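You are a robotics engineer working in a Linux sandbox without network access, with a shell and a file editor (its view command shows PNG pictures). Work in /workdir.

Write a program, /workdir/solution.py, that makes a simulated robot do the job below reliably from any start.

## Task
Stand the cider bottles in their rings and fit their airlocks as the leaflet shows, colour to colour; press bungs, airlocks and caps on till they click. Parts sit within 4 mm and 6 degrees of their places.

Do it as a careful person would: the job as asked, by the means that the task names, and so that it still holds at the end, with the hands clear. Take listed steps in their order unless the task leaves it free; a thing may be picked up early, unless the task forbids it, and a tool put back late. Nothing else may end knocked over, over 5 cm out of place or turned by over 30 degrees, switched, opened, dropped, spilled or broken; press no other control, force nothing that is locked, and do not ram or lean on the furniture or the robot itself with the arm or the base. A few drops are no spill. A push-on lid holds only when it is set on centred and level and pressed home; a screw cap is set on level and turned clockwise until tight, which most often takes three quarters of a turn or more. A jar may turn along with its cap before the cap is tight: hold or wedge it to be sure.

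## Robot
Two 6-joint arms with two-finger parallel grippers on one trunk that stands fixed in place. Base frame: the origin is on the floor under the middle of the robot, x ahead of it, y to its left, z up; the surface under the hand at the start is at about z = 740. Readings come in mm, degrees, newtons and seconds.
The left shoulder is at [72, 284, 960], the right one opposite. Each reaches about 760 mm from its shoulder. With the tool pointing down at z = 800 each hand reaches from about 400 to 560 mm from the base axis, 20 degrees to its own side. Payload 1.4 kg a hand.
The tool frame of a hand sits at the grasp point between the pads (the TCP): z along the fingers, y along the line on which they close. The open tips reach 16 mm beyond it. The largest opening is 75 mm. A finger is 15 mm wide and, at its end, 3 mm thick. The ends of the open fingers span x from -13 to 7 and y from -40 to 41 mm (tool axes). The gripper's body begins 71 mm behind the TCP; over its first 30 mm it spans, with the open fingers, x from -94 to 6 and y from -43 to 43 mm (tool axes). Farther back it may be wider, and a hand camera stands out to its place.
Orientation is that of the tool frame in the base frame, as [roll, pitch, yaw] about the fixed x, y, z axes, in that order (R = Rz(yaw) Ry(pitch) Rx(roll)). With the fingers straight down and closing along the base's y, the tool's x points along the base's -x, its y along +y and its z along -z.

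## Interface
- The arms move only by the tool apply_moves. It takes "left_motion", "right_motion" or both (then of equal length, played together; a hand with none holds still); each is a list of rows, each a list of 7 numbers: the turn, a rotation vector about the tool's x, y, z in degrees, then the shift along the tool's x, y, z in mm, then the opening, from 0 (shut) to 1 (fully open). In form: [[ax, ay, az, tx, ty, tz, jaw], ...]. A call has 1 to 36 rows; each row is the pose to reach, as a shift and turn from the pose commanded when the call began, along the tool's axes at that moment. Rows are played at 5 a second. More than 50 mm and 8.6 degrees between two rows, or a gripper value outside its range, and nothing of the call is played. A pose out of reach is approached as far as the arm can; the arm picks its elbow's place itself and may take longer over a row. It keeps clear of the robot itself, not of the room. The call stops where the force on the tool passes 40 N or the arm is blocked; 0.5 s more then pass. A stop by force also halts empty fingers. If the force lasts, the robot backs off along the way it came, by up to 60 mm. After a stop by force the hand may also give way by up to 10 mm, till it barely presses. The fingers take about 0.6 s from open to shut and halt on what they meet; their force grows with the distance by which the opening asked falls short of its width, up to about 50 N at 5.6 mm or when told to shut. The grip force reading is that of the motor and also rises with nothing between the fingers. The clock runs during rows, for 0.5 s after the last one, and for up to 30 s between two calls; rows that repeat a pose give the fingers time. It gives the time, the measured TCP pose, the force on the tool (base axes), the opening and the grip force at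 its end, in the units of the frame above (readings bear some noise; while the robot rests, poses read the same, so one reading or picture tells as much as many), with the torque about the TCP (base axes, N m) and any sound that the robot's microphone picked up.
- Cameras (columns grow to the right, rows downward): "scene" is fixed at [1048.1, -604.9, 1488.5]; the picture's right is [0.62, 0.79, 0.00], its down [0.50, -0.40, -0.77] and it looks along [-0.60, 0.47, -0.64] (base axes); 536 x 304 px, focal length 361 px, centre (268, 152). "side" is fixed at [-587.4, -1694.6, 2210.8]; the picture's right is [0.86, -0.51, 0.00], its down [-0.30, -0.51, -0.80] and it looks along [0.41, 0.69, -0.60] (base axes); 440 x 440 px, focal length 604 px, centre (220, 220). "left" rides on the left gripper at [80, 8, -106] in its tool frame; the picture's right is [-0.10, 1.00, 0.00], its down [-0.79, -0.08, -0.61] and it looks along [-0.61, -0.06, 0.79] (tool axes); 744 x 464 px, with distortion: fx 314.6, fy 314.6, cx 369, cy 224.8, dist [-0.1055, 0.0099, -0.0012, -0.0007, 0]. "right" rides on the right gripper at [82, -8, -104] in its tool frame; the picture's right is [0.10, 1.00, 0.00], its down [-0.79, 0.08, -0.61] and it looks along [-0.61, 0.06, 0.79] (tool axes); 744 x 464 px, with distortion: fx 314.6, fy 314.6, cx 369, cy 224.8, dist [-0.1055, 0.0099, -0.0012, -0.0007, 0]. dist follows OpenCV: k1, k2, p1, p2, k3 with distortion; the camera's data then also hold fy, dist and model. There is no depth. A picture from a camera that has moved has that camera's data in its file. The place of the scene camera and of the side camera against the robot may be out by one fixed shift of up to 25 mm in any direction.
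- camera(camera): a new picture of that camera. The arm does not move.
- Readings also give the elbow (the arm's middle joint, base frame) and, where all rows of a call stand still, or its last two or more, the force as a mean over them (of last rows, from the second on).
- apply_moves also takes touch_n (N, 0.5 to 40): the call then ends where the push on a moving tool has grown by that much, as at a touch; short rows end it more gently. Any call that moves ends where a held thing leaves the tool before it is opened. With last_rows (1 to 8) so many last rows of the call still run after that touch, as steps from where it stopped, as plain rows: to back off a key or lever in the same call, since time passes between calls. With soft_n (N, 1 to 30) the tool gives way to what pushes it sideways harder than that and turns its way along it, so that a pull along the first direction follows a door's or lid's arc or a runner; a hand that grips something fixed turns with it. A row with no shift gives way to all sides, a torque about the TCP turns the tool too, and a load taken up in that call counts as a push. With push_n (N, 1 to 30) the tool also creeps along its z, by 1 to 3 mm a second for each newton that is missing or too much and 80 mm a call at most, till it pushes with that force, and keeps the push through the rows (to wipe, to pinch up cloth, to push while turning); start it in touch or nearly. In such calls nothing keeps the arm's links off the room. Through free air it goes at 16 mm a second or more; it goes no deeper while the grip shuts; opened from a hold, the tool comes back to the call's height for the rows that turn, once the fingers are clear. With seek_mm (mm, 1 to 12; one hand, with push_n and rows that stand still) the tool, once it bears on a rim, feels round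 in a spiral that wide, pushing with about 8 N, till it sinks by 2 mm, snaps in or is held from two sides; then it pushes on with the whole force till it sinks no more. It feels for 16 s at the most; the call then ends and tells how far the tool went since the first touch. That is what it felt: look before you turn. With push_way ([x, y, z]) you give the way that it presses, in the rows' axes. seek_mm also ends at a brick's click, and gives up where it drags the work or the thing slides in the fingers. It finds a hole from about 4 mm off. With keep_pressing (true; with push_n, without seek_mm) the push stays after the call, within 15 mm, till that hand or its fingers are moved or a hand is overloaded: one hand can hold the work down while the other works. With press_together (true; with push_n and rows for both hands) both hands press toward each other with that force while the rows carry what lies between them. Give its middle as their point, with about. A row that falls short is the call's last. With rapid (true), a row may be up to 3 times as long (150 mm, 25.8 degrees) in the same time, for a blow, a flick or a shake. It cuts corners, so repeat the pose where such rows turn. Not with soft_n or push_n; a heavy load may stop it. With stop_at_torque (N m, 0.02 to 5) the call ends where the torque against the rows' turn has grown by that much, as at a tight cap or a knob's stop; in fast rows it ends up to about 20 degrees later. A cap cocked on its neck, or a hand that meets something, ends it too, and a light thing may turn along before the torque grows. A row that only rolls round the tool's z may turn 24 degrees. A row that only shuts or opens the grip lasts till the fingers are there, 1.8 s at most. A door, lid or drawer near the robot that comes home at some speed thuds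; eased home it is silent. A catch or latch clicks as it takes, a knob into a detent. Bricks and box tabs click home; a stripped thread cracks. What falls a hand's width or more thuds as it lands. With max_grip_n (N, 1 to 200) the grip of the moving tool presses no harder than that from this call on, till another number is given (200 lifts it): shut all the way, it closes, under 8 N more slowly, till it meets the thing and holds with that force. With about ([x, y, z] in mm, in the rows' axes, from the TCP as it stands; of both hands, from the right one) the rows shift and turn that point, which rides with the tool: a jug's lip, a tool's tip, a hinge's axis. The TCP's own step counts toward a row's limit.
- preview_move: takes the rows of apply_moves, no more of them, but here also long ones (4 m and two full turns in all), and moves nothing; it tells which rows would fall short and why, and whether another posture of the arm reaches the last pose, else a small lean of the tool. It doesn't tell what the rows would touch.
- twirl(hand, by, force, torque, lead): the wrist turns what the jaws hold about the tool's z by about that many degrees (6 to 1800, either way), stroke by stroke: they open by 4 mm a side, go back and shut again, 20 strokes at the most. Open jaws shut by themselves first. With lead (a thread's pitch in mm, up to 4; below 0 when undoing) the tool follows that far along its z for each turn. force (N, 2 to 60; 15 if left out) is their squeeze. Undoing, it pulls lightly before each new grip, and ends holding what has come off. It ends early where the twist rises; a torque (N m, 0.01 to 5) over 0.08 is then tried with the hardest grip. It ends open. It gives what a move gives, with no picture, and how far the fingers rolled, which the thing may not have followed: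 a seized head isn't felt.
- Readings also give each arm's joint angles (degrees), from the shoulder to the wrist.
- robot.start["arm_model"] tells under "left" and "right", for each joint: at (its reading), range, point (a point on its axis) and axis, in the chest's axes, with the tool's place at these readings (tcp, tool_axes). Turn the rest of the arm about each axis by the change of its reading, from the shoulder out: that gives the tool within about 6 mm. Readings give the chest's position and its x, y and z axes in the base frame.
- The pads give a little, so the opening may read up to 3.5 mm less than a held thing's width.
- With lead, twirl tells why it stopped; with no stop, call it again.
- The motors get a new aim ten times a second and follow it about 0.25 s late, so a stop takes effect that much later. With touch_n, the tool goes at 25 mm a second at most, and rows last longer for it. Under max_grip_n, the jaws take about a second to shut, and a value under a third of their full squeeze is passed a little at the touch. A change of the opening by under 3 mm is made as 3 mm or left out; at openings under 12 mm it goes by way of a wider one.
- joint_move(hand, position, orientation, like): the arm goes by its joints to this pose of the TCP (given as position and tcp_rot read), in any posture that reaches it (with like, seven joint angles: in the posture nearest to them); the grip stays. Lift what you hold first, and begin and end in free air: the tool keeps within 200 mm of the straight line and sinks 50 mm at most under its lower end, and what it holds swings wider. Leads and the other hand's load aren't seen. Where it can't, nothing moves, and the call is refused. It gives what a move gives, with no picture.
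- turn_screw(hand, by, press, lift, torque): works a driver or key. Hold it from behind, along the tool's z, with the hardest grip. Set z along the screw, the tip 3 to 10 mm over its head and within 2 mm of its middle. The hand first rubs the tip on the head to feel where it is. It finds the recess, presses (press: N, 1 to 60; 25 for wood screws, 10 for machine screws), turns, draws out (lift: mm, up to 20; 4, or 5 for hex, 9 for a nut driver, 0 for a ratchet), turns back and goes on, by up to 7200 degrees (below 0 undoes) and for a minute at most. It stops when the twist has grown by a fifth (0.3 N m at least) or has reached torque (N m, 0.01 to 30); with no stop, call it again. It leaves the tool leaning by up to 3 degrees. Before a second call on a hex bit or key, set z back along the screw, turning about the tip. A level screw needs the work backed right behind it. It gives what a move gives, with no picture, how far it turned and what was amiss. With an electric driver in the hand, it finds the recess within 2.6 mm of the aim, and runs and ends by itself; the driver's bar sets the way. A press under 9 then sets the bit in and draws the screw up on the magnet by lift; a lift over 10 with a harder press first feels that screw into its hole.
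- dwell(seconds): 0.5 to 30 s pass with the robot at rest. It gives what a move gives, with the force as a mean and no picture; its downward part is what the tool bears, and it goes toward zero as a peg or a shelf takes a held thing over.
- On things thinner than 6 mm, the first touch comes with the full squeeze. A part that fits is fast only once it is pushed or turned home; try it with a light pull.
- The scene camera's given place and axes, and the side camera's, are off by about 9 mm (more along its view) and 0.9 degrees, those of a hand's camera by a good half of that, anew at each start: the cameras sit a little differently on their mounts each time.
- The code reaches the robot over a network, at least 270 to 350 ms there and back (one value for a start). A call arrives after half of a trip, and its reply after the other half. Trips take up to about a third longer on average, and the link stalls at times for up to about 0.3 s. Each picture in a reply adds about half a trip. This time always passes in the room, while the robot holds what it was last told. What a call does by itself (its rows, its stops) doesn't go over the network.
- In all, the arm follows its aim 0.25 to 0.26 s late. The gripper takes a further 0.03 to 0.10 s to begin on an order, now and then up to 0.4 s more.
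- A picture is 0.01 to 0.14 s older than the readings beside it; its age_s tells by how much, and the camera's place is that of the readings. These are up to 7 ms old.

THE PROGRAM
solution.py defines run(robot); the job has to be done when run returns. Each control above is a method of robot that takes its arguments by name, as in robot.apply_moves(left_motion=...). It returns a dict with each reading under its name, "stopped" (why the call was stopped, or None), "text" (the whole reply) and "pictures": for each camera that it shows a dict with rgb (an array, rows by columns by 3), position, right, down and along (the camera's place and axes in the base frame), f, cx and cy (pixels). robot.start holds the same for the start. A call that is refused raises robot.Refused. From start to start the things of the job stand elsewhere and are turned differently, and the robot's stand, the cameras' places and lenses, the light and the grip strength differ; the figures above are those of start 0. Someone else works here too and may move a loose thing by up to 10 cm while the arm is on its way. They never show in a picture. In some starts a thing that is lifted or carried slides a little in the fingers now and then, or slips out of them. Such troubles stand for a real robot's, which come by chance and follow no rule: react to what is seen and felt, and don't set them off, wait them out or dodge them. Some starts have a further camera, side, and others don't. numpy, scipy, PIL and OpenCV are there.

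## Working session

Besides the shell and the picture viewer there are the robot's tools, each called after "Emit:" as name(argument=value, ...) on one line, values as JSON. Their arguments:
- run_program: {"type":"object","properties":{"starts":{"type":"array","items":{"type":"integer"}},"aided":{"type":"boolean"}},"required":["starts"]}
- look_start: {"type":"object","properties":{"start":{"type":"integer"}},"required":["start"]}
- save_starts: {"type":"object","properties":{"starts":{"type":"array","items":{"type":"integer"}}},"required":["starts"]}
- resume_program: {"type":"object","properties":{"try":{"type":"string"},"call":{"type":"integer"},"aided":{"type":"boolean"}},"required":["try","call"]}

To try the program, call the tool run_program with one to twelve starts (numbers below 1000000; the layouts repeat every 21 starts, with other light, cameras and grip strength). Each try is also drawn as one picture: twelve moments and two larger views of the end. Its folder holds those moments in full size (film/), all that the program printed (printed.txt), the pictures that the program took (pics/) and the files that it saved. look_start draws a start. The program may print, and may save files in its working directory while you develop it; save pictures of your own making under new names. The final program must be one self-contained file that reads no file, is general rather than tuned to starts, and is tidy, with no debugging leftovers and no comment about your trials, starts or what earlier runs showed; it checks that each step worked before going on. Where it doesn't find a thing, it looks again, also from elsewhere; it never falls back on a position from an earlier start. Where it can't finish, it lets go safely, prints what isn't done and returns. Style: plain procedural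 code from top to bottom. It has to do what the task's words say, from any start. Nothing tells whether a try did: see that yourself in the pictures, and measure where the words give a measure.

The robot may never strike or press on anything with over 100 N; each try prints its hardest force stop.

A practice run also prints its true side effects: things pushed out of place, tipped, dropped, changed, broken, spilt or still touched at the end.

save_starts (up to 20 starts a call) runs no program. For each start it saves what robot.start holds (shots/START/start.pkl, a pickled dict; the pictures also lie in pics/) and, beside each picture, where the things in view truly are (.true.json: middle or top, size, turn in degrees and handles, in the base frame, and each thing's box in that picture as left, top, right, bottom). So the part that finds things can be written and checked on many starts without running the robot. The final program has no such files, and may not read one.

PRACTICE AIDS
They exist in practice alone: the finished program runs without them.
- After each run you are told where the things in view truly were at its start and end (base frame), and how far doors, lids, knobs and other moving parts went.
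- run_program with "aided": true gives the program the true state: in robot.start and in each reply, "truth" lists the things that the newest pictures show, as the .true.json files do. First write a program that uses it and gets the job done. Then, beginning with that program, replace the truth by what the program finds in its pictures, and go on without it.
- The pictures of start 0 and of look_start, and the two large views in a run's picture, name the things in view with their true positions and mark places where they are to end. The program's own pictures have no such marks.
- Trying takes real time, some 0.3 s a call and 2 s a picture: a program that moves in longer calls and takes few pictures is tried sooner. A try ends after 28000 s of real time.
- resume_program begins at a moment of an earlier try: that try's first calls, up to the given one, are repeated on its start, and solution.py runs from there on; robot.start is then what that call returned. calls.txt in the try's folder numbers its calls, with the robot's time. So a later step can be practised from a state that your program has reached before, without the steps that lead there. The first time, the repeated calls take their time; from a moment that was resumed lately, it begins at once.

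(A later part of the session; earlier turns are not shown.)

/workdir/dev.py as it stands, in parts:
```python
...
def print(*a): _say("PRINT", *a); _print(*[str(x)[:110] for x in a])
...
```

Emit:
run_program(starts=[202818,266638,540899,435816,367567,865016,921717,386806,770708])

```text
start 202818: the program ran to its end; ended at 1241 s after 630 calls; force stops 0; side effects: none; picture: runs/056_start202818/film.png
truly, at the start (base frame, mm): red trial bottle middle [316.0, 210.0, 812.0], turned -42.0 degrees; airlock float middle [316.0, -224.0, 762.0], turned 169.0 degrees; green trial bottle middle [641.0, -34.0, 812.0], turned 47.0 degrees; airlock float middle [488.0, -501.0, 762.0], turned 174.0 degrees; blue trial bottle middle [628.0, 107.0, 812.0], turned 46.0 degrees; airlock float middle [739.0, -301.0, 762.0], turned -62.0 degrees; red bung middle [262.0, -297.0, 753.0], turned -41.0 degrees; red airlock middle [524.0, -539.0, 757.0], turned 75.0 degrees; red airlock cap middle [336.0, -394.0, 747.0], turned -163.0 degrees; green bung middle [321.0, -492.0, 753.0], turned -78.0 degrees; green airlock middle [522.0, -249.0, 757.0], turned -110.0 degrees; green airlock cap middle [495.0, -595.0, 747.0], turned 54.0 degrees; blue bung middle [532.0, -426.0, 753.0], turned -126.0 degrees; blue airlock middle [599.0, -146.0, 757.0], turned -10.0 degrees; blue airlock cap middle [463.0, -331.0, 747.0], turned 29.0 degrees; airlock rack middle [610.0, -350.0, 755.0], turned -90.0 degrees
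truly, at the end (base frame, mm): red trial bottle middle [500.0, 50.0, 832.0], turned -67.0 degrees; airlock float middle [499.0, -151.0, 959.0], turned 150.0 degrees; green trial bottle middle [500.0, -51.0, 832.0], turned 50.0 degrees; airlock float middle [499.0, -51.0, 959.0], turned -132.0 degrees; blue trial bottle middle [501.0, -151.0, 832.0], turned 29.0 degrees; airlock float middle [498.0, 50.0, 959.0], turned 47.0 degrees; red bung middle [500.0, 50.0, 906.0], turned -4.0 degrees; red airlock middle [500.0, 50.0, 944.0], turned 26.0 degrees; red airlock cap middle [500.0, 50.0, 983.0], turned -86.0 degrees; green bung middle [500.0, -51.0, 906.0], turned -21.0 degrees; green airlock middle [500.0, -51.0, 944.0], turned 88.0 degrees; green airlock cap middle [500.0, -51.0, 983.0], turned 119.0 degrees; blue bung middle [501.0, -151.0, 906.0], turned -93.0 degrees; blue airlock middle [501.0, -151.0, 944.0], turned -145.0 degrees; blue airlock cap middle [501.0, -151.0, 983.0], turned 53.0 degrees
All three bottles are fitted.

start 266638: the program ran to its end; ended at 1233 s after 626 calls; force stops 0; side effects: none; picture: runs/056_start266638/film.png
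truly, at the start (base frame, mm): red trial bottle middle [383.0, 270.0, 812.0], turned 114.0 degrees; airlock float middle [385.0, 109.0, 762.0], turned 156.0 degrees; green trial bottle middle [633.0, 67.0, 812.0], turned -15.0 degrees; airlock float middle [437.0, -283.0, 762.0], turned 41.0 degrees; blue trial bottle middle [666.0, 365.0, 812.0], turned 40.0 degrees; airlock float middle [503.0, -267.0, 762.0], turned 58.0 degrees; red bung middle [576.0, -28.0, 753.0], turned -114.0 degrees; red airlock middle [452.0, -200.0, 757.0], turned -46.0 degrees; red airlock cap middle [372.0, -11.0, 747.0], turned -5.0 degrees; green bung middle [728.0, -132.0, 753.0], turned -27.0 degrees; green airlock middle [400.0, -365.0, 757.0], turned 130.0 degrees; green airlock cap middle [285.0, -328.0, 747.0], turned 9.0 degrees; blue bung middle [694.0, -278.0, 753.0], turned -174.0 degrees; blue airlock middle [339.0, -335.0, 757.0], turned -46.0 degrees; blue airlock cap middle [672.0, -54.0, 747.0], turned 130.0 degrees; airlock rack middle [610.0, -200.0, 755.0], turned -90.0 degrees
truly, at the end (base frame, mm): red trial bottle middle [499.0, 200.0, 832.0], turned 106.0 degrees; airlock float middle [499.0, 101.0, 959.0], turned 163.0 degrees; green trial bottle middle [499.0, 100.0, 832.0], turned -16.0 degrees; airlock float middle [499.0, 0.0, 959.0], turned 25.0 degrees; blue trial bottle middle [500.0, 1.0, 832.0], turned -1.0 degrees; airlock float middle [500.0, 198.0, 959.0], turned 100.0 degrees; red bung middle [499.0, 200.0, 906.0], turned -117.0 degrees; red airlock middle [499.0, 200.0, 944.0], turned 143.0 degrees; red airlock cap middle [499.0, 200.0, 983.0], turned 28.0 degrees; green bung middle [499.0, 100.0, 906.0], turned 15.0 degrees; green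 airlock middle [499.0, 100.0, 944.0], turned -136.0 degrees; green airlock cap middle [499.0, 100.0, 983.0], turned 54.0 degrees; blue bung middle [500.0, 1.0, 906.0], turned -139.0 degrees; blue airlock middle [500.0, 1.0, 944.0], turned -129.0 degrees; blue airlock cap middle [500.0, 1.0, 983.0], turned 142.0 degrees
All three bottles are fitted.

start 540899: the program ran to its end; ended at 1240 s after 659 calls; force stops 0; side effects: none; picture: runs/056_start540899/film.png
truly, at the start (base frame, mm): red trial bottle middle [652.0, 566.0, 812.0], turned 3.0 degrees; airlock float middle [710.0, 194.0, 762.0], turned 17.0 degrees; green trial bottle middle [315.0, 297.0, 812.0], turned -94.0 degrees; airlock float middle [415.0, 122.0, 762.0], turned -8.0 degrees; blue trial bottle middle [375.0, 572.0, 812.0], turned -60.0 degrees; airlock float middle [585.0, 269.0, 762.0], turned -3.0 degrees; red bung middle [609.0, -137.0, 753.0], turned -59.0 degrees; red airlock middle [635.0, 155.0, 757.0], turned -158.0 degrees; red airlock cap middle [327.0, 11.0, 747.0], turned 59.0 degrees; green bung middle [443.0, -168.0, 753.0], turned -64.0 degrees; green airlock middle [638.0, -220.0, 757.0], turned -63.0 degrees; green airlock cap middle [320.0, 140.0, 747.0], turned -121.0 degrees; blue bung middle [489.0, -104.0, 753.0], turned 65.0 degrees; blue airlock middle [409.0, 203.0, 757.0], turned -126.0 degrees; blue airlock cap middle [645.0, 331.0, 747.0], turned 136.0 degrees
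truly, at the end (base frame, mm): red trial bottle middle [501.0, 400.0, 832.0], turned -8.0 degrees; airlock float middle [502.0, 299.0, 959.0], turned 25.0 degrees; green trial bottle middle [500.0, 299.0, 832.0], turned -73.0 degrees; airlock float middle [502.0, 197.0, 959.0], turned -10.0 degrees; blue trial bottle middle [501.0, 199.0, 832.0], turned -114.0 degrees; airlock float middle [500.0, 401.0, 959.0], turned 34.0 degrees; red bung middle [501.0, 400.0, 906.0], turned -10.0 degrees; red airlock middle [501.0, 400.0, 944.0], turned -158.0 degrees; red airlock cap middle [501.0, 400.0, 983.0], turned 120.0 degrees; green bung middle [500.0, 299.0, 906.0], turned -15.0 degrees; green airlock middle [500.0, 299.0, 944.0], turned -169.0 degrees; green airlock cap middle [500.0, 299.0, 983.0], turned -89.0 degrees; blue bung middle [501.0, 199.0, 906.0], turned 77.0 degrees; blue airlock middle [501.0, 199.0, 944.0], turned 109.0 degrees; blue airlock cap middle [501.0, 199.0, 983.0], turned 119.0 degrees
blue airlock: it slipped from the fingers
All three bottles are fitted.

start 435816: the program ran to its end; ended at 1357 s after 684 calls; force stops 0; side effects: none; picture: runs/056_start435816/film.png
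truly, at the start (base frame, mm): red trial bottle middle [318.0, 293.0, 812.0], turned 141.0 degrees; airlock float middle [376.0, -337.0, 762.0], turned -30.0 degrees; green trial bottle middle [598.0, 430.0, 812.0], turned -20.0 degrees; airlock float middle [379.0, 189.0, 762.0], turned -4.0 degrees; blue trial bottle middle [440.0, 383.0, 812.0], turned 132.0 degrees; airlock float middle [368.0, -383.0, 762.0], turned 164.0 degrees; red bung middle [713.0, -319.0, 753.0], turned -15.0 degrees; red airlock middle [475.0, -441.0, 757.0], turned -128.0 degrees; red airlock cap middle [547.0, -342.0, 747.0], turned -136.0 degrees; green bung middle [625.0, -393.0, 753.0], turned 76.0 degrees; green airlock middle [637.0, 56.0, 757.0], turned 70.0 degrees; green airlock cap middle [314.0, -169.0, 747.0], turned -105.0 degrees; blue bung middle [369.0, -33.0, 753.0], turned -147.0 degrees; blue airlock middle [707.0, -170.0, 757.0], turned -88.0 degrees; blue airlock cap middle [666.0, -63.0, 747.0], turned -104.0 degrees; airlock rack middle [610.0, -200.0, 755.0], turned -90.0 degrees
truly, at the end (base frame, mm): red trial bottle middle [501.0, 199.0, 832.0], turned 110.0 degrees; green trial bottle middle [499.0, 100.0, 832.0], turned -63.0 degrees; airlock float middle [500.0, 201.0, 959.0], turned 7.0 degrees; blue trial bottle middle [499.0, 1.0, 832.0], turned 85.0 degrees; airlock float middle [499.0, 101.0, 959.0], turned -114.0 degrees; red bung middle [501.0, 199.0, 906.0], turned 99.0 degrees; red airlock middle [501.0, 199.0, 944.0], turned -177.0 degrees; red airlock cap middle [501.0, 199.0, 983.0], turned -57.0 degrees; green bung middle [499.0, 100.0, 906.0], turned 128.0 degrees; green airlock middle [499.0, 100.0, 944.0], turned 146.0 degrees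; green airlock cap middle [499.0, 100.0, 983.0], turned -67.0 degrees; blue bung middle [499.0, 1.0, 906.0], turned -142.0 degrees; blue airlock middle [499.0, 1.0, 944.0], turned -147.0 degrees; blue airlock cap middle [499.0, 1.0, 983.0], turned -90.0 degrees
red bung: it has moved
red bung: it slipped from the fingers
All three bottles are fitted.

start 367567: the program ran to its end; ended at 1182 s after 631 calls; force stops 0; side effects: none; picture: runs/056_start367567/film.png
truly, at the start (base frame, mm): red trial bottle middle [329.0, 678.0, 812.0], turned 75.0 degrees; airlock float middle [726.0, 338.0, 762.0], turned -26.0 degrees; green trial bottle middle [-4.0, 742.0, 812.0], turned 27.0 degrees; airlock float middle [488.0, 293.0, 762.0], turned 170.0 degrees; blue trial bottle middle [74.0, 649.0, 812.0], turned -171.0 degrees; airlock float middle [388.0, 488.0, 762.0], turned -143.0 degrees; red bung middle [565.0, 44.0, 753.0], turned 175.0 degrees; red airlock middle [415.0, 274.0, 757.0], turned -98.0 degrees; red airlock cap middle [762.0, 189.0, 747.0], turned 41.0 degrees; green bung middle [542.0, 524.0, 753.0], turned 126.0 degrees; green airlock middle [520.0, 426.0, 757.0], turned 73.0 degrees; green airlock cap middle [508.0, 204.0, 747.0], turned 159.0 degrees; blue bung middle [418.0, 106.0, 753.0], turned -105.0 degrees; blue airlock middle [488.0, 600.0, 758.0], turned 126.0 degrees; blue airlock cap middle [484.0, 545.0, 747.0], turned 132.0 degrees; airlock rack middle [608.0, 325.0, 755.0], turned -45.0 degrees
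truly, at the end (base frame, mm): red trial bottle middle [249.0, 529.0, 832.0], turned 71.0 degrees; airlock float middle [250.0, 529.0, 959.0], turned 27.0 degrees; green trial bottle middle [319.0, 460.0, 832.0], turned -39.0 degrees; airlock float middle [319.0, 460.0, 959.0], turned -156.0 degrees; blue trial bottle middle [388.0, 389.0, 832.0], turned 118.0 degrees; airlock float middle [388.0, 389.0, 959.0], turned 147.0 degrees; red bung middle [249.0, 529.0, 906.0], turned -106.0 degrees; red airlock middle [249.0, 529.0, 944.0], turned -128.0 degrees; red airlock cap middle [249.0, 529.0, 983.0], turned 101.0 degrees; green bung middle [319.0, 460.0, 906.0], turned 132.0 degrees; green airlock middle [319.0, 460.0, 944.0], turned -163.0 degrees; green airlock cap middle [319.0, 460.0, 983.0], turned -157.0 degrees; blue bung middle [388.0, 389.0, 906.0], turned -71.0 degrees; blue airlock middle [388.0, 389.0, 944.0], turned -155.0 degrees; blue airlock cap middle [388.0, 389.0, 983.0], turned 107.0 degrees
white float: no free way
All three bottles are fitted.

start 865016: the program ran to its end; ended at 1324 s after 660 calls; force stops 0; side effects: none; picture: runs/056_start865016/film.png
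truly, at the start (base frame, mm): red trial bottle middle [421.0, 658.0, 812.0], turned 15.0 degrees; airlock float middle [536.0, 342.0, 762.0], turned -152.0 degrees; green trial bottle middle [555.0, 433.0, 812.0], turned -175.0 degrees; airlock float middle [721.0, -133.0, 762.0], turned -161.0 degrees; blue trial bottle middle [439.0, 491.0, 812.0], turned 1.0 degrees; airlock float middle [300.0, 118.0, 762.0], turned 156.0 degrees; red bung middle [735.0, -84.0, 753.0], turned -80.0 degrees; red airlock middle [620.0, -95.0, 757.0], turned 9.0 degrees; red airlock cap middle [559.0, -305.0, 747.0], turned -27.0 degrees; green bung middle [500.0, -180.0, 753.0], turned 57.0 degrees; green airlock middle [531.0, 110.0, 757.0], turned -131.0 degrees; green airlock cap middle [413.0, -134.0, 747.0], turned 85.0 degrees; blue bung middle [324.0, -59.0, 753.0], turned -131.0 degrees; blue airlock middle [639.0, 232.0, 757.0], turned 22.0 degrees; blue airlock cap middle [271.0, -152.0, 747.0], turned 92.0 degrees
truly, at the end (base frame, mm): red trial bottle middle [450.0, 349.0, 832.0], turned -24.0 degrees; airlock float middle [447.0, 247.0, 959.0], turned 115.0 degrees; green trial bottle middle [449.0, 249.0, 832.0], turned 163.0 degrees; airlock float middle [450.0, 349.0, 959.0], turned -85.0 degrees; blue trial bottle middle [449.0, 150.0, 832.0], turned -47.0 degrees; airlock float middle [448.0, 149.0, 959.0], turned -177.0 degrees; red bung middle [450.0, 349.0, 906.0], turned -15.0 degrees; red airlock middle [450.0, 349.0, 944.0], turned 176.0 degrees; red airlock cap middle [450.0, 349.0, 983.0], turned 109.0 degrees; green bung middle [449.0, 249.0, 906.0], turned 94.0 degrees; green airlock middle [449.0, 249.0, 944.0], turned 157.0 degrees; green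 airlock cap middle [449.0, 249.0, 983.0], turned 129.0 degrees; blue bung middle [449.0, 150.0, 906.0], turned -97.0 degrees; blue airlock middle [449.0, 150.0, 944.0], turned 171.0 degrees; blue airlock cap middle [449.0, 150.0, 983.0], turned 136.0 degrees
red airlock: it has moved
red airlock: it has moved
All three bottles are fitted.

start 921717: the program ran to its end; ended at 1256 s after 669 calls; force stops 0; side effects: none; picture: runs/056_start921717/film.png
truly, at the start (base frame, mm): red trial bottle middle [300.0, 390.0, 812.0], turned -46.0 degrees; airlock float middle [599.0, 64.0, 762.0], turned -158.0 degrees; green trial bottle middle [401.0, 257.0, 812.0], turned 152.0 degrees; airlock float middle [691.0, -13.0, 762.0], turned 84.0 degrees; blue trial bottle middle [698.0, 323.0, 812.0], turned 107.0 degrees; airlock float middle [610.0, -109.0, 762.0], turned 139.0 degrees; red bung middle [452.0, -256.0, 753.0], turned -89.0 degrees; red airlock middle [652.0, -178.0, 757.0], turned -95.0 degrees; red airlock cap middle [518.0, -227.0, 747.0], turned -147.0 degrees; green bung middle [556.0, -467.0, 753.0], turned -137.0 degrees; green airlock middle [502.0, -369.0, 757.0], turned 85.0 degrees; green airlock cap middle [460.0, -497.0, 747.0], turned 53.0 degrees; blue bung middle [442.0, -347.0, 753.0], turned -4.0 degrees; blue airlock middle [689.0, -285.0, 757.0], turned -83.0 degrees; blue airlock cap middle [299.0, -242.0, 747.0], turned 108.0 degrees; airlock rack middle [598.0, -297.0, 755.0], turned -90.0 degrees
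truly, at the end (base frame, mm): red trial bottle middle [500.0, 99.0, 832.0], turned -113.0 degrees; airlock float middle [498.0, -1.0, 959.0], turned -108.0 degrees; green trial bottle middle [499.0, -1.0, 832.0], turned 128.0 degrees; airlock float middle [501.0, 101.0, 959.0], turned 130.0 degrees; blue trial bottle middle [501.0, -100.0, 832.0], turned 63.0 degrees; airlock float middle [501.0, -98.0, 959.0], turned 98.0 degrees; red bung middle [500.0, 99.0, 906.0], turned -54.0 degrees; red airlock middle [500.0, 99.0, 944.0], turned -175.0 degrees; red airlock cap middle [500.0, 99.0, 983.0], turned -113.0 degrees; green bung middle [499.0, -1.0, 906.0], turned -83.0 degrees; green airlock middle [499.0, -1.0, 944.0], turned -155.0 degrees; green airlock cap middle [499.0, -1.0, 983.0], turned 113.0 degrees; blue bung middle [501.0, -100.0, 906.0], turned 27.0 degrees; blue airlock middle [501.0, -100.0, 944.0], turned 98.0 degrees; blue airlock cap middle [501.0, -100.0, 983.0], turned 79.0 degrees
blue airlock: it has moved
All three bottles are fitted.

start 386806: the program ran to its end; ended at 1396 s after 684 calls; force stops 0; side effects: none; picture: runs/056_start386806/film.png
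truly, at the start (base frame, mm): red trial bottle middle [254.0, 376.0, 812.0], turned 31.0 degrees; airlock float middle [604.0, -92.0, 762.0], turned -86.0 degrees; green trial bottle middle [430.0, 594.0, 812.0], turned -20.0 degrees; airlock float middle [556.0, 168.0, 762.0], turned 19.0 degrees; blue trial bottle middle [586.0, 613.0, 812.0], turned -75.0 degrees; airlock float middle [474.0, 174.0, 762.0], turned 59.0 degrees; red bung middle [401.0, -42.0, 753.0], turned 84.0 degrees; red airlock middle [432.0, 13.0, 757.0], turned -82.0 degrees; red airlock cap middle [628.0, -162.0, 747.0], turned 27.0 degrees; green bung middle [543.0, -220.0, 753.0], turned 33.0 degrees; green airlock middle [612.0, -4.0, 757.0], turned -33.0 degrees; green airlock cap middle [341.0, 30.0, 747.0], turned -33.0 degrees; blue bung middle [688.0, -75.0, 753.0], turned 176.0 degrees; blue airlock middle [642.0, 153.0, 757.0], turned 104.0 degrees; blue airlock cap middle [580.0, 283.0, 747.0], turned 23.0 degrees; airlock rack middle [547.0, 46.0, 755.0], turned -86.0 degrees
truly, at the end (base frame, mm): red trial bottle middle [448.0, 449.0, 832.0], turned 1.0 degrees; airlock float middle [447.0, 450.0, 959.0], turned -9.0 degrees; green trial bottle middle [451.0, 349.0, 832.0], turned -51.0 degrees; airlock float middle [450.0, 349.0, 959.0], turned 108.0 degrees; blue trial bottle middle [449.0, 251.0, 832.0], turned -114.0 degrees; airlock float middle [447.0, 252.0, 959.0], turned -11.0 degrees; red bung middle [448.0, 449.0, 906.0], turned 161.0 degrees; red airlock middle [448.0, 449.0, 944.0], turned 108.0 degrees; red airlock cap middle [448.0, 449.0, 983.0], turned 117.0 degrees; green bung middle [451.0, 349.0, 906.0], turned 87.0 degrees; green airlock middle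 [451.0, 349.0, 944.0], turned -48.0 degrees; green airlock cap middle [451.0, 349.0, 983.0], turned 19.0 degrees; blue bung middle [449.0, 251.0, 906.0], turned -129.0 degrees; blue airlock middle [449.0, 251.0, 944.0], turned -171.0 degrees; blue airlock cap middle [448.0, 251.0, 983.0], turned 72.0 degrees
green airlock: it slipped from the fingers
red airlock: out of reach
All three bottles are fitted.

start 770708: the program ran to its end; ended at 1299 s after 679 calls; force stops 0; side effects: none; picture: runs/056_start770708/film.png
truly, at the start (base frame, mm): red trial bottle middle [348.0, 626.0, 812.0], turned 42.0 degrees; airlock float middle [365.0, -272.0, 762.0], turned -139.0 degrees; green trial bottle middle [353.0, 196.0, 812.0], turned 69.0 degrees; airlock float middle [689.0, 47.0, 762.0], turned -157.0 degrees; blue trial bottle middle [405.0, 333.0, 812.0], turned -5.0 degrees; airlock float middle [488.0, -81.0, 762.0], turned 90.0 degrees; red bung middle [570.0, -301.0, 753.0], turned 9.0 degrees; red airlock middle [659.0, 167.0, 757.0], turned 130.0 degrees; red airlock cap middle [385.0, -124.0, 747.0], turned -171.0 degrees; green bung middle [670.0, -42.0, 753.0], turned 92.0 degrees; green airlock middle [685.0, -281.0, 757.0], turned -129.0 degrees; green airlock cap middle [413.0, -38.0, 747.0], turned 127.0 degrees; blue bung middle [703.0, -166.0, 753.0], turned -35.0 degrees; blue airlock middle [504.0, -159.0, 757.0], turned -33.0 degrees; blue airlock cap middle [637.0, -328.0, 747.0], turned 175.0 degrees
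truly, at the end (base frame, mm): red trial bottle middle [501.0, 298.0, 832.0], turned 23.0 degrees; airlock float middle [498.0, 101.0, 959.0], turned -101.0 degrees; green trial bottle middle [499.0, 201.0, 832.0], turned 76.0 degrees; airlock float middle [499.0, 298.0, 959.0], turned -105.0 degrees; blue trial bottle middle [498.0, 100.0, 832.0], turned -35.0 degrees; airlock float middle [500.0, 200.0, 959.0], turned 119.0 degrees; red bung middle [501.0, 298.0, 906.0], turned 96.0 degrees; red airlock middle [501.0, 298.0, 944.0], turned -124.0 degrees; red airlock cap middle [501.0, 298.0, 983.0], turned -118.0 degrees; green bung middle [499.0, 201.0, 906.0], turned 98.0 degrees; green airlock middle [499.0, 201.0, 944.0], turned -175.0 degrees; green airlock cap middle [499.0, 201.0, 983.0], turned 159.0 degrees; blue bung middle [498.0, 100.0, 906.0], turned -16.0 degrees; blue airlock middle [498.0, 100.0, 944.0], turned 173.0 degrees; blue airlock cap middle [498.0, 100.0, 983.0], turned -140.0 degrees
red airlock: it has moved
red airlock: it has moved
green airlock: something is in the way
All three bottles are fitted.
```

```bash
cd /workdir && export OMP_NUM_THREADS=1 && python cups.py 056_start435816:499,1 && python -c "
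import random
random.seed(77)
print([random.randrange(6000,47000)*21+l for l in range(9,21)])
print([random.randrange(6000,47000)*21+l for l in range(0,21)])
print([random.randrange(6000,47000)*21+l for l in range(0,21)])
"; ls runs | sed 's/.*start//' | sort -n | uniq | tr '\n' ' ' | tail -c 900
```

```text
[473811, 574528, 397562, 456972, 391789, 284354, 528312, 781426, 893819, 967362, 453304, 326213]
[891030, 814969, 129341, 511269, 165022, 810206, 363642, 389179, 824195, 660753, 377674, 582215, 568440, 287440, 245987, 884304, 484318, 860891, 772377, 408112, 436484]
[389802, 224911, 237407, 401418, 896830, 728306, 945300, 867454, 231008, 263412, 417826, 578624, 246783, 256633, 919961, 760782, 235195, 866393, 272556, 500239, 738107]
10 211 212 213 214 215 222 223 224 228 229 230 232 235 240 245 250 251 252 253 256 258 259 260 262 263 267 268 317 318 319 320 322 323 324 325 327 328 329 331 332 333 334 420 421 422 426 429 431 433 435 440 445 448 453 457 1007 1027 1047 1050 1057 1059 1060 1069 1079 1090 1092 1097 3017 21619 50123 71681 87463 102864 112877 120707 131883 134717 150541 158827 159982 178599 202818 204552 210105 217700 221352 225949 228623 229886 238262 266638 268853 276376 280803 286069 314151 337250 367567 371468 376951 381051 385694 386806 405235 419526 435816 459617 466678 477050 479162 522266 524271 531147 540899 546159 564393 566475 571199 590090 608905 654159 655497 668193 668258 679834 688532 701660 719289 721464 724985 758502 760251 770708 776651 778820 799316 810705 814771 827596 828148 834820 843130 847306 848112 865016 873931 878511 890718 903622 908452 912730 915081 921717 966866 978274 989230 
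```

View /workdir/view/a.png

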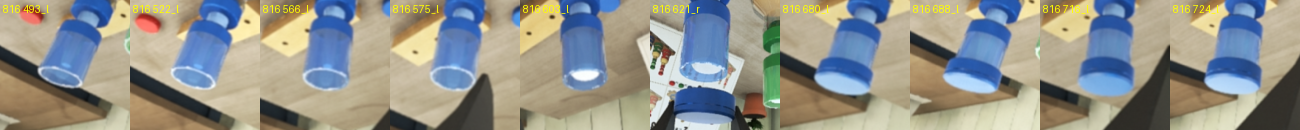

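Emit:
run_program(starts=[473811,574528,397562,456972,391789,284354,528312,781426,893819])

```text
start 473811: the program ran to its end; ended at 1294 s after 648 calls; force stops 0; side effects: none; picture: runs/057_start473811/film.png
truly, at the start (base frame, mm): red trial bottle middle [308.0, 357.0, 812.0], turned 43.0 degrees; airlock float middle [593.0, 228.0, 762.0], turned -39.0 degrees; green trial bottle middle [421.0, 272.0, 812.0], turned -125.0 degrees; airlock float middle [595.0, -16.0, 762.0], turned 85.0 degrees; blue trial bottle middle [365.0, 156.0, 812.0], turned -176.0 degrees; airlock float middle [710.0, -34.0, 762.0], turned 113.0 degrees; red bung middle [542.0, -431.0, 753.0], turned -129.0 degrees; red airlock middle [469.0, -431.0, 757.0], turned -168.0 degrees; red airlock cap middle [434.0, -288.0, 747.0], turned 81.0 degrees; green bung middle [683.0, -269.0, 753.0], turned -126.0 degrees; green airlock middle [552.0, -303.0, 757.0], turned 151.0 degrees; green airlock cap middle [359.0, 38.0, 747.0], turned -154.0 degrees; blue bung middle [678.0, 39.0, 753.0], turned 162.0 degrees; blue airlock middle [426.0, -196.0, 757.0], turned -142.0 degrees; blue airlock cap middle [282.0, -67.0, 747.0], turned -26.0 degrees; airlock rack middle [610.0, -200.0, 755.0], turned -90.0 degrees
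truly, at the end (base frame, mm): red trial bottle middle [501.0, 199.0, 832.0], turned -3.0 degrees; airlock float middle [502.0, -2.0, 959.0], turned -46.0 degrees; green trial bottle middle [501.0, 100.0, 832.0], turned -145.0 degrees; airlock float middle [501.0, 102.0, 959.0], turned 62.0 degrees; blue trial bottle middle [501.0, 0.0, 832.0], turned 162.0 degrees; airlock float middle [500.0, 199.0, 959.0], turned -169.0 degrees; red bung middle [501.0, 199.0, 906.0], turned -39.0 degrees; red airlock middle [501.0, 199.0, 944.0], turned -141.0 degrees; red airlock cap middle [501.0, 199.0, 983.0], turned 127.0 degrees; green bung middle [501.0, 100.0, 906.0], turned -86.0 degrees; green airlock middle [501.0, 100.0, 944.0], turned -171.0 degrees; green airlock cap middle [501.0, 100.0, 983.0], turned -136.0 degrees; blue bung middle [501.0, 0.0, 906.0], turned 178.0 degrees; blue airlock middle [501.0, 0.0, 944.0], turned -136.0 degrees; blue airlock cap middle [501.0, 0.0, 983.0], turned 9.0 degrees
red airlock: it has moved
All three bottles are fitted.

start 574528: the program ran to its end; ended at 1301 s after 664 calls; force stops 0; side effects: none; picture: runs/057_start574528/film.png
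truly, at the start (base frame, mm): red trial bottle middle [333.0, 676.0, 812.0], turned -108.0 degrees; airlock float middle [332.0, 320.0, 762.0], turned 8.0 degrees; green trial bottle middle [521.0, 682.0, 812.0], turned 90.0 degrees; airlock float middle [273.0, 175.0, 762.0], turned -177.0 degrees; blue trial bottle middle [623.0, 442.0, 812.0], turned 102.0 degrees; airlock float middle [583.0, 215.0, 762.0], turned -74.0 degrees; red bung middle [652.0, -16.0, 753.0], turned 48.0 degrees; red airlock middle [629.0, 103.0, 757.0], turned -27.0 degrees; red airlock cap middle [356.0, 122.0, 747.0], turned 38.0 degrees; green bung middle [629.0, 162.0, 753.0], turned -30.0 degrees; green airlock middle [557.0, 361.0, 757.0], turned -39.0 degrees; green airlock cap middle [249.0, -48.0, 747.0], turned 126.0 degrees; blue bung middle [366.0, -181.0, 753.0], turned -82.0 degrees; blue airlock middle [526.0, 173.0, 757.0], turned -76.0 degrees; blue airlock cap middle [474.0, -177.0, 747.0], turned 94.0 degrees; airlock rack middle [560.0, 50.0, 755.0], turned -90.0 degrees
truly, at the end (base frame, mm): red trial bottle middle [449.0, 449.0, 832.0], turned -143.0 degrees; green trial bottle middle [448.0, 350.0, 832.0], turned 55.0 degrees; airlock float middle [447.0, 350.0, 959.0], turned -107.0 degrees; blue trial bottle middle [451.0, 250.0, 832.0], turned 80.0 degrees; airlock float middle [447.0, 449.0, 959.0], turned -73.0 degrees; red bung middle [449.0, 449.0, 906.0], turned 93.0 degrees; red airlock middle [449.0, 449.0, 944.0], turned -89.0 degrees; red airlock cap middle [449.0, 449.0, 983.0], turned 97.0 degrees; green bung middle [448.0, 350.0, 906.0], turned 46.0 degrees; green airlock middle [448.0, 350.0, 944.0], turned 71.0 degrees; green airlock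 cap middle [448.0, 350.0, 983.0], turned -155.0 degrees; blue bung middle [451.0, 250.0, 906.0], turned -23.0 degrees; blue airlock middle [451.0, 250.0, 944.0], turned -81.0 degrees; blue airlock cap middle [451.0, 250.0, 983.0], turned 137.0 degrees
red bottle: it slipped from the fingers
white float: it slipped from the fingers
All three bottles are fitted.

start 397562: the program ran to its end; ended at 1153 s after 588 calls; force stops 0; side effects: none; picture: runs/057_start397562/film.png
truly, at the start (base frame, mm): red trial bottle middle [500.0, 321.0, 812.0], turned 119.0 degrees; airlock float middle [456.0, -482.0, 762.0], turned 139.0 degrees; green trial bottle middle [604.0, 411.0, 812.0], turned -73.0 degrees; airlock float middle [342.0, -225.0, 762.0], turned 5.0 degrees; blue trial bottle middle [681.0, 137.0, 812.0], turned -54.0 degrees; airlock float middle [320.0, -400.0, 762.0], turned -173.0 degrees; red bung middle [754.0, -285.0, 753.0], turned 109.0 degrees; red airlock middle [483.0, -361.0, 757.0], turned -176.0 degrees; red airlock cap middle [451.0, -229.0, 747.0], turned -177.0 degrees; green bung middle [566.0, -329.0, 753.0], turned 58.0 degrees; green airlock middle [619.0, -227.0, 757.0], turned -5.0 degrees; green airlock cap middle [509.0, -557.0, 747.0], turned -62.0 degrees; blue bung middle [539.0, -268.0, 753.0], turned -8.0 degrees; blue airlock middle [367.0, -424.0, 757.0], turned -100.0 degrees; blue airlock cap middle [676.0, -194.0, 747.0], turned 58.0 degrees
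truly, at the end (base frame, mm): red trial bottle middle [551.0, 50.0, 832.0], turned 89.0 degrees; airlock float middle [551.0, 48.0, 959.0], turned -169.0 degrees; green trial bottle middle [552.0, -52.0, 832.0], turned -120.0 degrees; airlock float middle [551.0, -54.0, 959.0], turned 29.0 degrees; blue trial bottle middle [549.0, -150.0, 832.0], turned -107.0 degrees; airlock float middle [549.0, -149.0, 959.0], turned -114.0 degrees; red bung middle [551.0, 50.0, 906.0], turned 151.0 degrees; red airlock middle [551.0, 50.0, 944.0], turned -156.0 degrees; red airlock cap middle [551.0, 49.0, 983.0], turned -148.0 degrees; green bung middle [552.0, -52.0, 906.0], turned 89.0 degrees; green airlock middle [552.0, -52.0, 944.0], turned 152.0 degrees; green airlock cap middle [552.0, -52.0, 983.0], turned -3.0 degrees; blue bung middle [549.0, -150.0, 906.0], turned 5.0 degrees; blue airlock middle [549.0, -150.0, 944.0], turned -162.0 degrees; blue airlock cap middle [549.0, -150.0, 983.0], turned 55.0 degrees
green airlock: it has moved
red cap: it has moved
red cap: it has moved
All three bottles are fitted.

start 456972: the program ran to its end; ended at 1351 s after 680 calls; force stops 0; side effects: none; picture: runs/057_start456972/film.png
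truly, at the start (base frame, mm): red trial bottle middle [574.0, 340.0, 812.0], turned 86.0 degrees; airlock float middle [717.0, -146.0, 762.0], turned 38.0 degrees; green trial bottle middle [366.0, 151.0, 812.0], turned -94.0 degrees; airlock float middle [294.0, -199.0, 762.0], turned -13.0 degrees; blue trial bottle middle [342.0, 282.0, 812.0], turned -137.0 degrees; airlock float middle [463.0, -109.0, 762.0], turned -97.0 degrees; red bung middle [544.0, -436.0, 753.0], turned -117.0 degrees; red airlock middle [570.0, -104.0, 757.0], turned -97.0 degrees; red airlock cap middle [445.0, -227.0, 747.0], turned 168.0 degrees; green bung middle [764.0, -349.0, 753.0], turned -106.0 degrees; green airlock middle [726.0, -391.0, 757.0], turned 14.0 degrees; green airlock cap middle [627.0, -37.0, 747.0], turned 1.0 degrees; blue bung middle [487.0, -367.0, 753.0], turned -8.0 degrees; blue airlock middle [621.0, 68.0, 757.0], turned 118.0 degrees; blue airlock cap middle [387.0, -125.0, 747.0], turned -24.0 degrees; airlock rack middle [589.0, -213.0, 755.0], turned -89.0 degrees
truly, at the end (base frame, mm): red trial bottle middle [500.0, 199.0, 832.0], turned 67.0 degrees; airlock float middle [500.0, 200.0, 959.0], turned 98.0 degrees; green trial bottle middle [499.0, 100.0, 832.0], turned -92.0 degrees; blue trial bottle middle [500.0, 0.0, 832.0], turned 173.0 degrees; airlock float middle [499.0, 99.0, 959.0], turned -86.0 degrees; red bung middle [500.0, 199.0, 906.0], turned -31.0 degrees; red airlock middle [500.0, 199.0, 944.0], turned -175.0 degrees; red airlock cap middle [500.0, 199.0, 983.0], turned -150.0 degrees; green bung middle [499.0, 100.0, 906.0], turned -68.0 degrees; green airlock middle [499.0, 100.0, 944.0], turned -164.0 degrees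; green airlock cap middle [499.0, 100.0, 983.0], turned 9.0 degrees; blue bung middle [500.0, 0.0, 906.0], turned 35.0 degrees; blue airlock middle [500.0, 0.0, 944.0], turned 101.0 degrees; blue airlock cap middle [500.0, 0.0, 983.0], turned -6.0 degrees
blue airlock: it slipped from the fingers
All three bottles are fitted.

start 391789: the program ran to its end; ended at 1284 s after 654 calls; force stops 0; side effects: none; picture: runs/057_start391789/film.png
truly, at the start (base frame, mm): red trial bottle middle [390.0, 376.0, 812.0], turned -118.0 degrees; airlock float middle [707.0, -4.0, 762.0], turned -167.0 degrees; green trial bottle middle [745.0, 402.0, 812.0], turned -91.0 degrees; airlock float middle [593.0, 29.0, 762.0], turned 72.0 degrees; blue trial bottle middle [653.0, 155.0, 812.0], turned -23.0 degrees; airlock float middle [541.0, -466.0, 762.0], turned 99.0 degrees; red bung middle [312.0, -196.0, 753.0], turned -140.0 degrees; red airlock middle [461.0, -353.0, 757.0], turned 8.0 degrees; red airlock cap middle [393.0, -135.0, 747.0], turned 20.0 degrees; green bung middle [458.0, -161.0, 753.0], turned -125.0 degrees; green airlock middle [689.0, -276.0, 757.0], turned -145.0 degrees; green airlock cap middle [389.0, -361.0, 747.0], turned -111.0 degrees; blue bung middle [491.0, -293.0, 753.0], turned 2.0 degrees; blue airlock middle [703.0, -186.0, 757.0], turned 23.0 degrees; blue airlock cap middle [324.0, -2.0, 747.0], turned 42.0 degrees
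truly, at the end (base frame, mm): red trial bottle middle [499.0, 200.0, 832.0], turned -145.0 degrees; airlock float middle [500.0, 199.0, 959.0], turned -114.0 degrees; green trial bottle middle [502.0, 99.0, 832.0], turned -124.0 degrees; airlock float middle [502.0, 100.0, 959.0], turned 29.0 degrees; blue trial bottle middle [499.0, 1.0, 832.0], turned -44.0 degrees; airlock float middle [499.0, 2.0, 959.0], turned -156.0 degrees; red bung middle [499.0, 200.0, 906.0], turned -89.0 degrees; red airlock middle [499.0, 200.0, 944.0], turned 41.0 degrees; red airlock cap middle [499.0, 200.0, 983.0], turned 61.0 degrees; green bung middle [502.0, 99.0, 906.0], turned -96.0 degrees; green airlock middle [502.0, 99.0, 944.0], turned 98.0 degrees; green airlock cap middle [502.0, 99.0, 983.0], turned -59.0 degrees; blue bung middle [499.0, 1.0, 906.0], turned 34.0 degrees; blue airlock middle [499.0, 1.0, 944.0], turned 161.0 degrees; blue airlock cap middle [499.0, 1.0, 983.0], turned 28.0 degrees
green airlock: it has moved
All three bottles are fitted.

start 284354: the program ran to its end; ended at 1226 s after 649 calls; force stops 0; side effects: none; picture: runs/057_start284354/film.png
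truly, at the start (base frame, mm): red trial bottle middle [368.0, 550.0, 812.0], turned 108.0 degrees; airlock float middle [358.0, 218.0, 762.0], turned 39.0 degrees; green trial bottle middle [354.0, 387.0, 812.0], turned -4.0 degrees; airlock float middle [605.0, 234.0, 762.0], turned 9.0 degrees; blue trial bottle middle [604.0, 587.0, 812.0], turned -83.0 degrees; airlock float middle [438.0, -203.0, 762.0], turned -47.0 degrees; red bung middle [683.0, -26.0, 753.0], turned 3.0 degrees; red airlock middle [684.0, 112.0, 757.0], turned -55.0 degrees; red airlock cap middle [298.0, 132.0, 747.0], turned -91.0 degrees; green bung middle [529.0, -97.0, 753.0], turned -172.0 degrees; green airlock middle [473.0, 3.0, 757.0], turned 82.0 degrees; green airlock cap middle [387.0, 12.0, 747.0], turned 8.0 degrees; blue bung middle [445.0, -88.0, 753.0], turned -100.0 degrees; blue airlock middle [298.0, 134.0, 771.0], turned -143.0 degrees; blue airlock cap middle [681.0, 290.0, 747.0], turned -100.0 degrees
truly, at the end (base frame, mm): red trial bottle middle [500.0, 399.0, 832.0], turned 81.0 degrees; airlock float middle [499.0, 199.0, 959.0], turned 22.0 degrees; green trial bottle middle [501.0, 300.0, 832.0], turned -20.0 degrees; airlock float middle [498.0, 399.0, 959.0], turned -31.0 degrees; blue trial bottle middle [501.0, 199.0, 832.0], turned -124.0 degrees; airlock float middle [500.0, 300.0, 959.0], turned 7.0 degrees; red bung middle [500.0, 399.0, 906.0], turned 35.0 degrees; red airlock middle [500.0, 399.0, 944.0], turned -155.0 degrees; red airlock cap middle [500.0, 399.0, 983.0], turned -32.0 degrees; green bung middle [501.0, 300.0, 906.0], turned -130.0 degrees; green airlock middle [501.0, 300.0, 944.0], turned -158.0 degrees; green airlock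 cap middle [501.0, 300.0, 983.0], turned 49.0 degrees; blue bung middle [501.0, 199.0, 906.0], turned -88.0 degrees; blue airlock middle [501.0, 199.0, 944.0], turned 159.0 degrees; blue airlock cap middle [501.0, 199.0, 983.0], turned -112.0 degrees
All three bottles are fitted.

start 528312: the program ran to its end; ended at 1484 s after 800 calls; force stops 1, the hardest at 40 N; side effects: none; picture: runs/057_start528312/film.png
truly, at the start (base frame, mm): red trial bottle middle [386.0, 257.0, 812.0], turned -85.0 degrees; airlock float middle [710.0, -216.0, 762.0], turned -72.0 degrees; green trial bottle middle [644.0, -39.0, 812.0], turned -142.0 degrees; airlock float middle [437.0, -245.0, 762.0], turned -77.0 degrees; blue trial bottle middle [624.0, 81.0, 812.0], turned -90.0 degrees; airlock float middle [697.0, -117.0, 762.0], turned -122.0 degrees; red bung middle [720.0, -417.0, 753.0], turned -53.0 degrees; red airlock middle [590.0, -154.0, 757.0], turned -4.0 degrees; red airlock cap middle [329.0, -166.0, 747.0], turned -23.0 degrees; green bung middle [652.0, -175.0, 753.0], turned -172.0 degrees; green airlock middle [536.0, -448.0, 757.0], turned 6.0 degrees; green airlock cap middle [492.0, -462.0, 747.0], turned -111.0 degrees; blue bung middle [418.0, -416.0, 753.0], turned -42.0 degrees; blue airlock middle [415.0, -548.0, 757.0], turned 32.0 degrees; blue airlock cap middle [379.0, -92.0, 747.0], turned -53.0 degrees; airlock rack middle [610.0, -350.0, 755.0], turned -90.0 degrees
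truly, at the end (base frame, mm): red trial bottle middle [501.0, 49.0, 832.0], turned -107.0 degrees; airlock float middle [499.0, -49.0, 959.0], turned 1.0 degrees; green trial bottle middle [499.0, -51.0, 832.0], turned -135.0 degrees; airlock float middle [499.0, -150.0, 959.0], turned -66.0 degrees; blue trial bottle middle [499.0, -150.0, 832.0], turned -106.0 degrees; airlock float middle [500.0, 50.0, 959.0], turned -128.0 degrees; red bung middle [501.0, 49.0, 906.0], turned -3.0 degrees; red airlock middle [501.0, 49.0, 944.0], turned -117.0 degrees; red airlock cap middle [501.0, 49.0, 983.0], turned 7.0 degrees; green bung middle [499.0, -51.0, 906.0], turned -171.0 degrees; green airlock middle [499.0, -51.0, 944.0], turned -99.0 degrees; green airlock cap middle [499.0, -51.0, 983.0], turned -51.0 degrees; blue bung middle [499.0, -150.0, 906.0], turned -6.0 degrees; blue airlock middle [499.0, -150.0, 944.0], turned -152.0 degrees; blue airlock cap middle [499.0, -150.0, 983.0], turned -80.0 degrees
green bung: it does not go in
red airlock: it is not where it was
red airlock: it is not where it was
drawing back: stopped in row 3 (right hand): the force on the tool passed its limit at 40 N (the readings are from after the stop); the commanded pose is now the measured one
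white float: it lies badly in the fingers
blue cap: it has moved
All three bottles are fitted.

start 781426: the program ran to its end; ended at 1399 s after 735 calls; force stops 0; side effects: none; picture: runs/057_start781426/film.png
truly, at the start (base frame, mm): red trial bottle middle [442.0, 427.0, 812.0], turned 153.0 degrees; airlock float middle [692.0, -71.0, 762.0], turned 22.0 degrees; green trial bottle middle [447.0, 700.0, 812.0], turned -86.0 degrees; airlock float middle [597.0, -316.0, 762.0], turned -48.0 degrees; blue trial bottle middle [588.0, 497.0, 812.0], turned 20.0 degrees; airlock float middle [394.0, -209.0, 762.0], turned 3.0 degrees; red bung middle [550.0, -241.0, 753.0], turned 40.0 degrees; red airlock middle [374.0, 156.0, 757.0], turned -14.0 degrees; red airlock cap middle [355.0, 200.0, 747.0], turned -41.0 degrees; green bung middle [495.0, -140.0, 753.0], turned 67.0 degrees; green airlock middle [645.0, 349.0, 757.0], turned -103.0 degrees; green airlock cap middle [649.0, 93.0, 747.0], turned -45.0 degrees; blue bung middle [321.0, -114.0, 753.0], turned 159.0 degrees; blue airlock middle [660.0, 163.0, 757.0], turned -173.0 degrees; blue airlock cap middle [617.0, 250.0, 747.0], turned 74.0 degrees; airlock rack middle [610.0, -100.0, 755.0], turned -90.0 degrees
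truly, at the end (base frame, mm): red trial bottle middle [500.0, 299.0, 832.0], turned 135.0 degrees; airlock float middle [500.0, 301.0, 959.0], turned 82.0 degrees; green trial bottle middle [501.0, 201.0, 832.0], turned -147.0 degrees; blue trial bottle middle [500.0, 101.0, 832.0], turned -25.0 degrees; airlock float middle [497.0, 102.0, 959.0], turned 15.0 degrees; red bung middle [500.0, 299.0, 906.0], turned 175.0 degrees; red airlock middle [500.0, 299.0, 944.0], turned -160.0 degrees; red airlock cap middle [500.0, 299.0, 983.0], turned -23.0 degrees; green bung middle [501.0, 201.0, 906.0], turned 88.0 degrees; green airlock middle [501.0, 201.0, 944.0], turned -86.0 degrees; green airlock cap middle [501.0, 201.0, 983.0], turned -20.0 degrees; blue bung middle [500.0, 101.0, 906.0], turned 173.0 degrees; blue airlock middle [500.0, 101.0, 944.0], turned -171.0 degrees; blue airlock cap middle [500.0, 101.0, 983.0], turned 55.0 degrees
blue bottle: it slipped from the fingers
All three bottles are fitted.

start 893819: the program ran to its end; ended at 1214 s after 664 calls; force stops 0; side effects: none; picture: runs/057_start893819/film.png
truly, at the start (base frame, mm): red trial bottle middle [336.0, 601.0, 812.0], turned -147.0 degrees; airlock float middle [589.0, 341.0, 762.0], turned -104.0 degrees; green trial bottle middle [341.0, 416.0, 812.0], turned 172.0 degrees; airlock float middle [657.0, 234.0, 762.0], turned 175.0 degrees; blue trial bottle middle [533.0, 605.0, 812.0], turned 163.0 degrees; airlock float middle [611.0, 180.0, 762.0], turned 178.0 degrees; red bung middle [371.0, -103.0, 753.0], turned -57.0 degrees; red airlock middle [652.0, -193.0, 757.0], turned -106.0 degrees; red airlock cap middle [553.0, -139.0, 747.0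], turned -11.0 degrees; green bung middle [704.0, 79.0, 753.0], turned 66.0 degrees; green airlock middle [390.0, 129.0, 757.0], turned 32.0 degrees; green airlock cap middle [275.0, 57.0, 747.0], turned 32.0 degrees; blue bung middle [471.0, -232.0, 753.0], turned 153.0 degrees; blue airlock middle [470.0, -45.0, 757.0], turned 46.0 degrees; blue airlock cap middle [676.0, 171.0, 747.0], turned 6.0 degrees
truly, at the end (base frame, mm): red trial bottle middle [499.0, 398.0, 832.0], turned 179.0 degrees; airlock float middle [502.0, 298.0, 959.0], turned -147.0 degrees; green trial bottle middle [500.0, 298.0, 832.0], turned 149.0 degrees; airlock float middle [499.0, 398.0, 959.0], turned -159.0 degrees; blue trial bottle middle [501.0, 199.0, 832.0], turned 118.0 degrees; airlock float middle [499.0, 199.0, 959.0], turned 89.0 degrees; red bung middle [499.0, 398.0, 906.0], turned 4.0 degrees; red airlock middle [499.0, 398.0, 944.0], turned 164.0 degrees; red airlock cap middle [499.0, 398.0, 983.0], turned 49.0 degrees; green bung middle [500.0, 298.0, 906.0], turned 85.0 degrees; green airlock middle [500.0, 298.0, 944.0], turned 178.0 degrees; green airlock cap middle [500.0, 298.0, 983.0], turned 90.0 degrees; blue bung middle [501.0, 199.0, 906.0], turned -148.0 degrees; blue airlock middle [501.0, 199.0, 944.0], turned 113.0 degrees; blue airlock cap middle [501.0, 199.0, 983.0], turned -23.0 degrees
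white float: no place to look from
All three bottles are fitted.
```

```bash
cd /workdir && export OMP_NUM_THREADS=1 && python cups.py 057_start574528:451,250 057_start456972:500,0 057_start781426:501,201 && ls runs/057_start528312 && grep -n -i "stop" runs/057_start528312/calls.txt | head; head -5 runs/057_start528312/calls.txt | cut -c1-200
```

```text
calls.txt
film
film.png
pics
printed.txt
solution.py
1 0.3 s camera
2 5.9 s apply_moves
3 6.2 s camera
4 9.7 s apply_moves
5 12.0 s apply_moves
```

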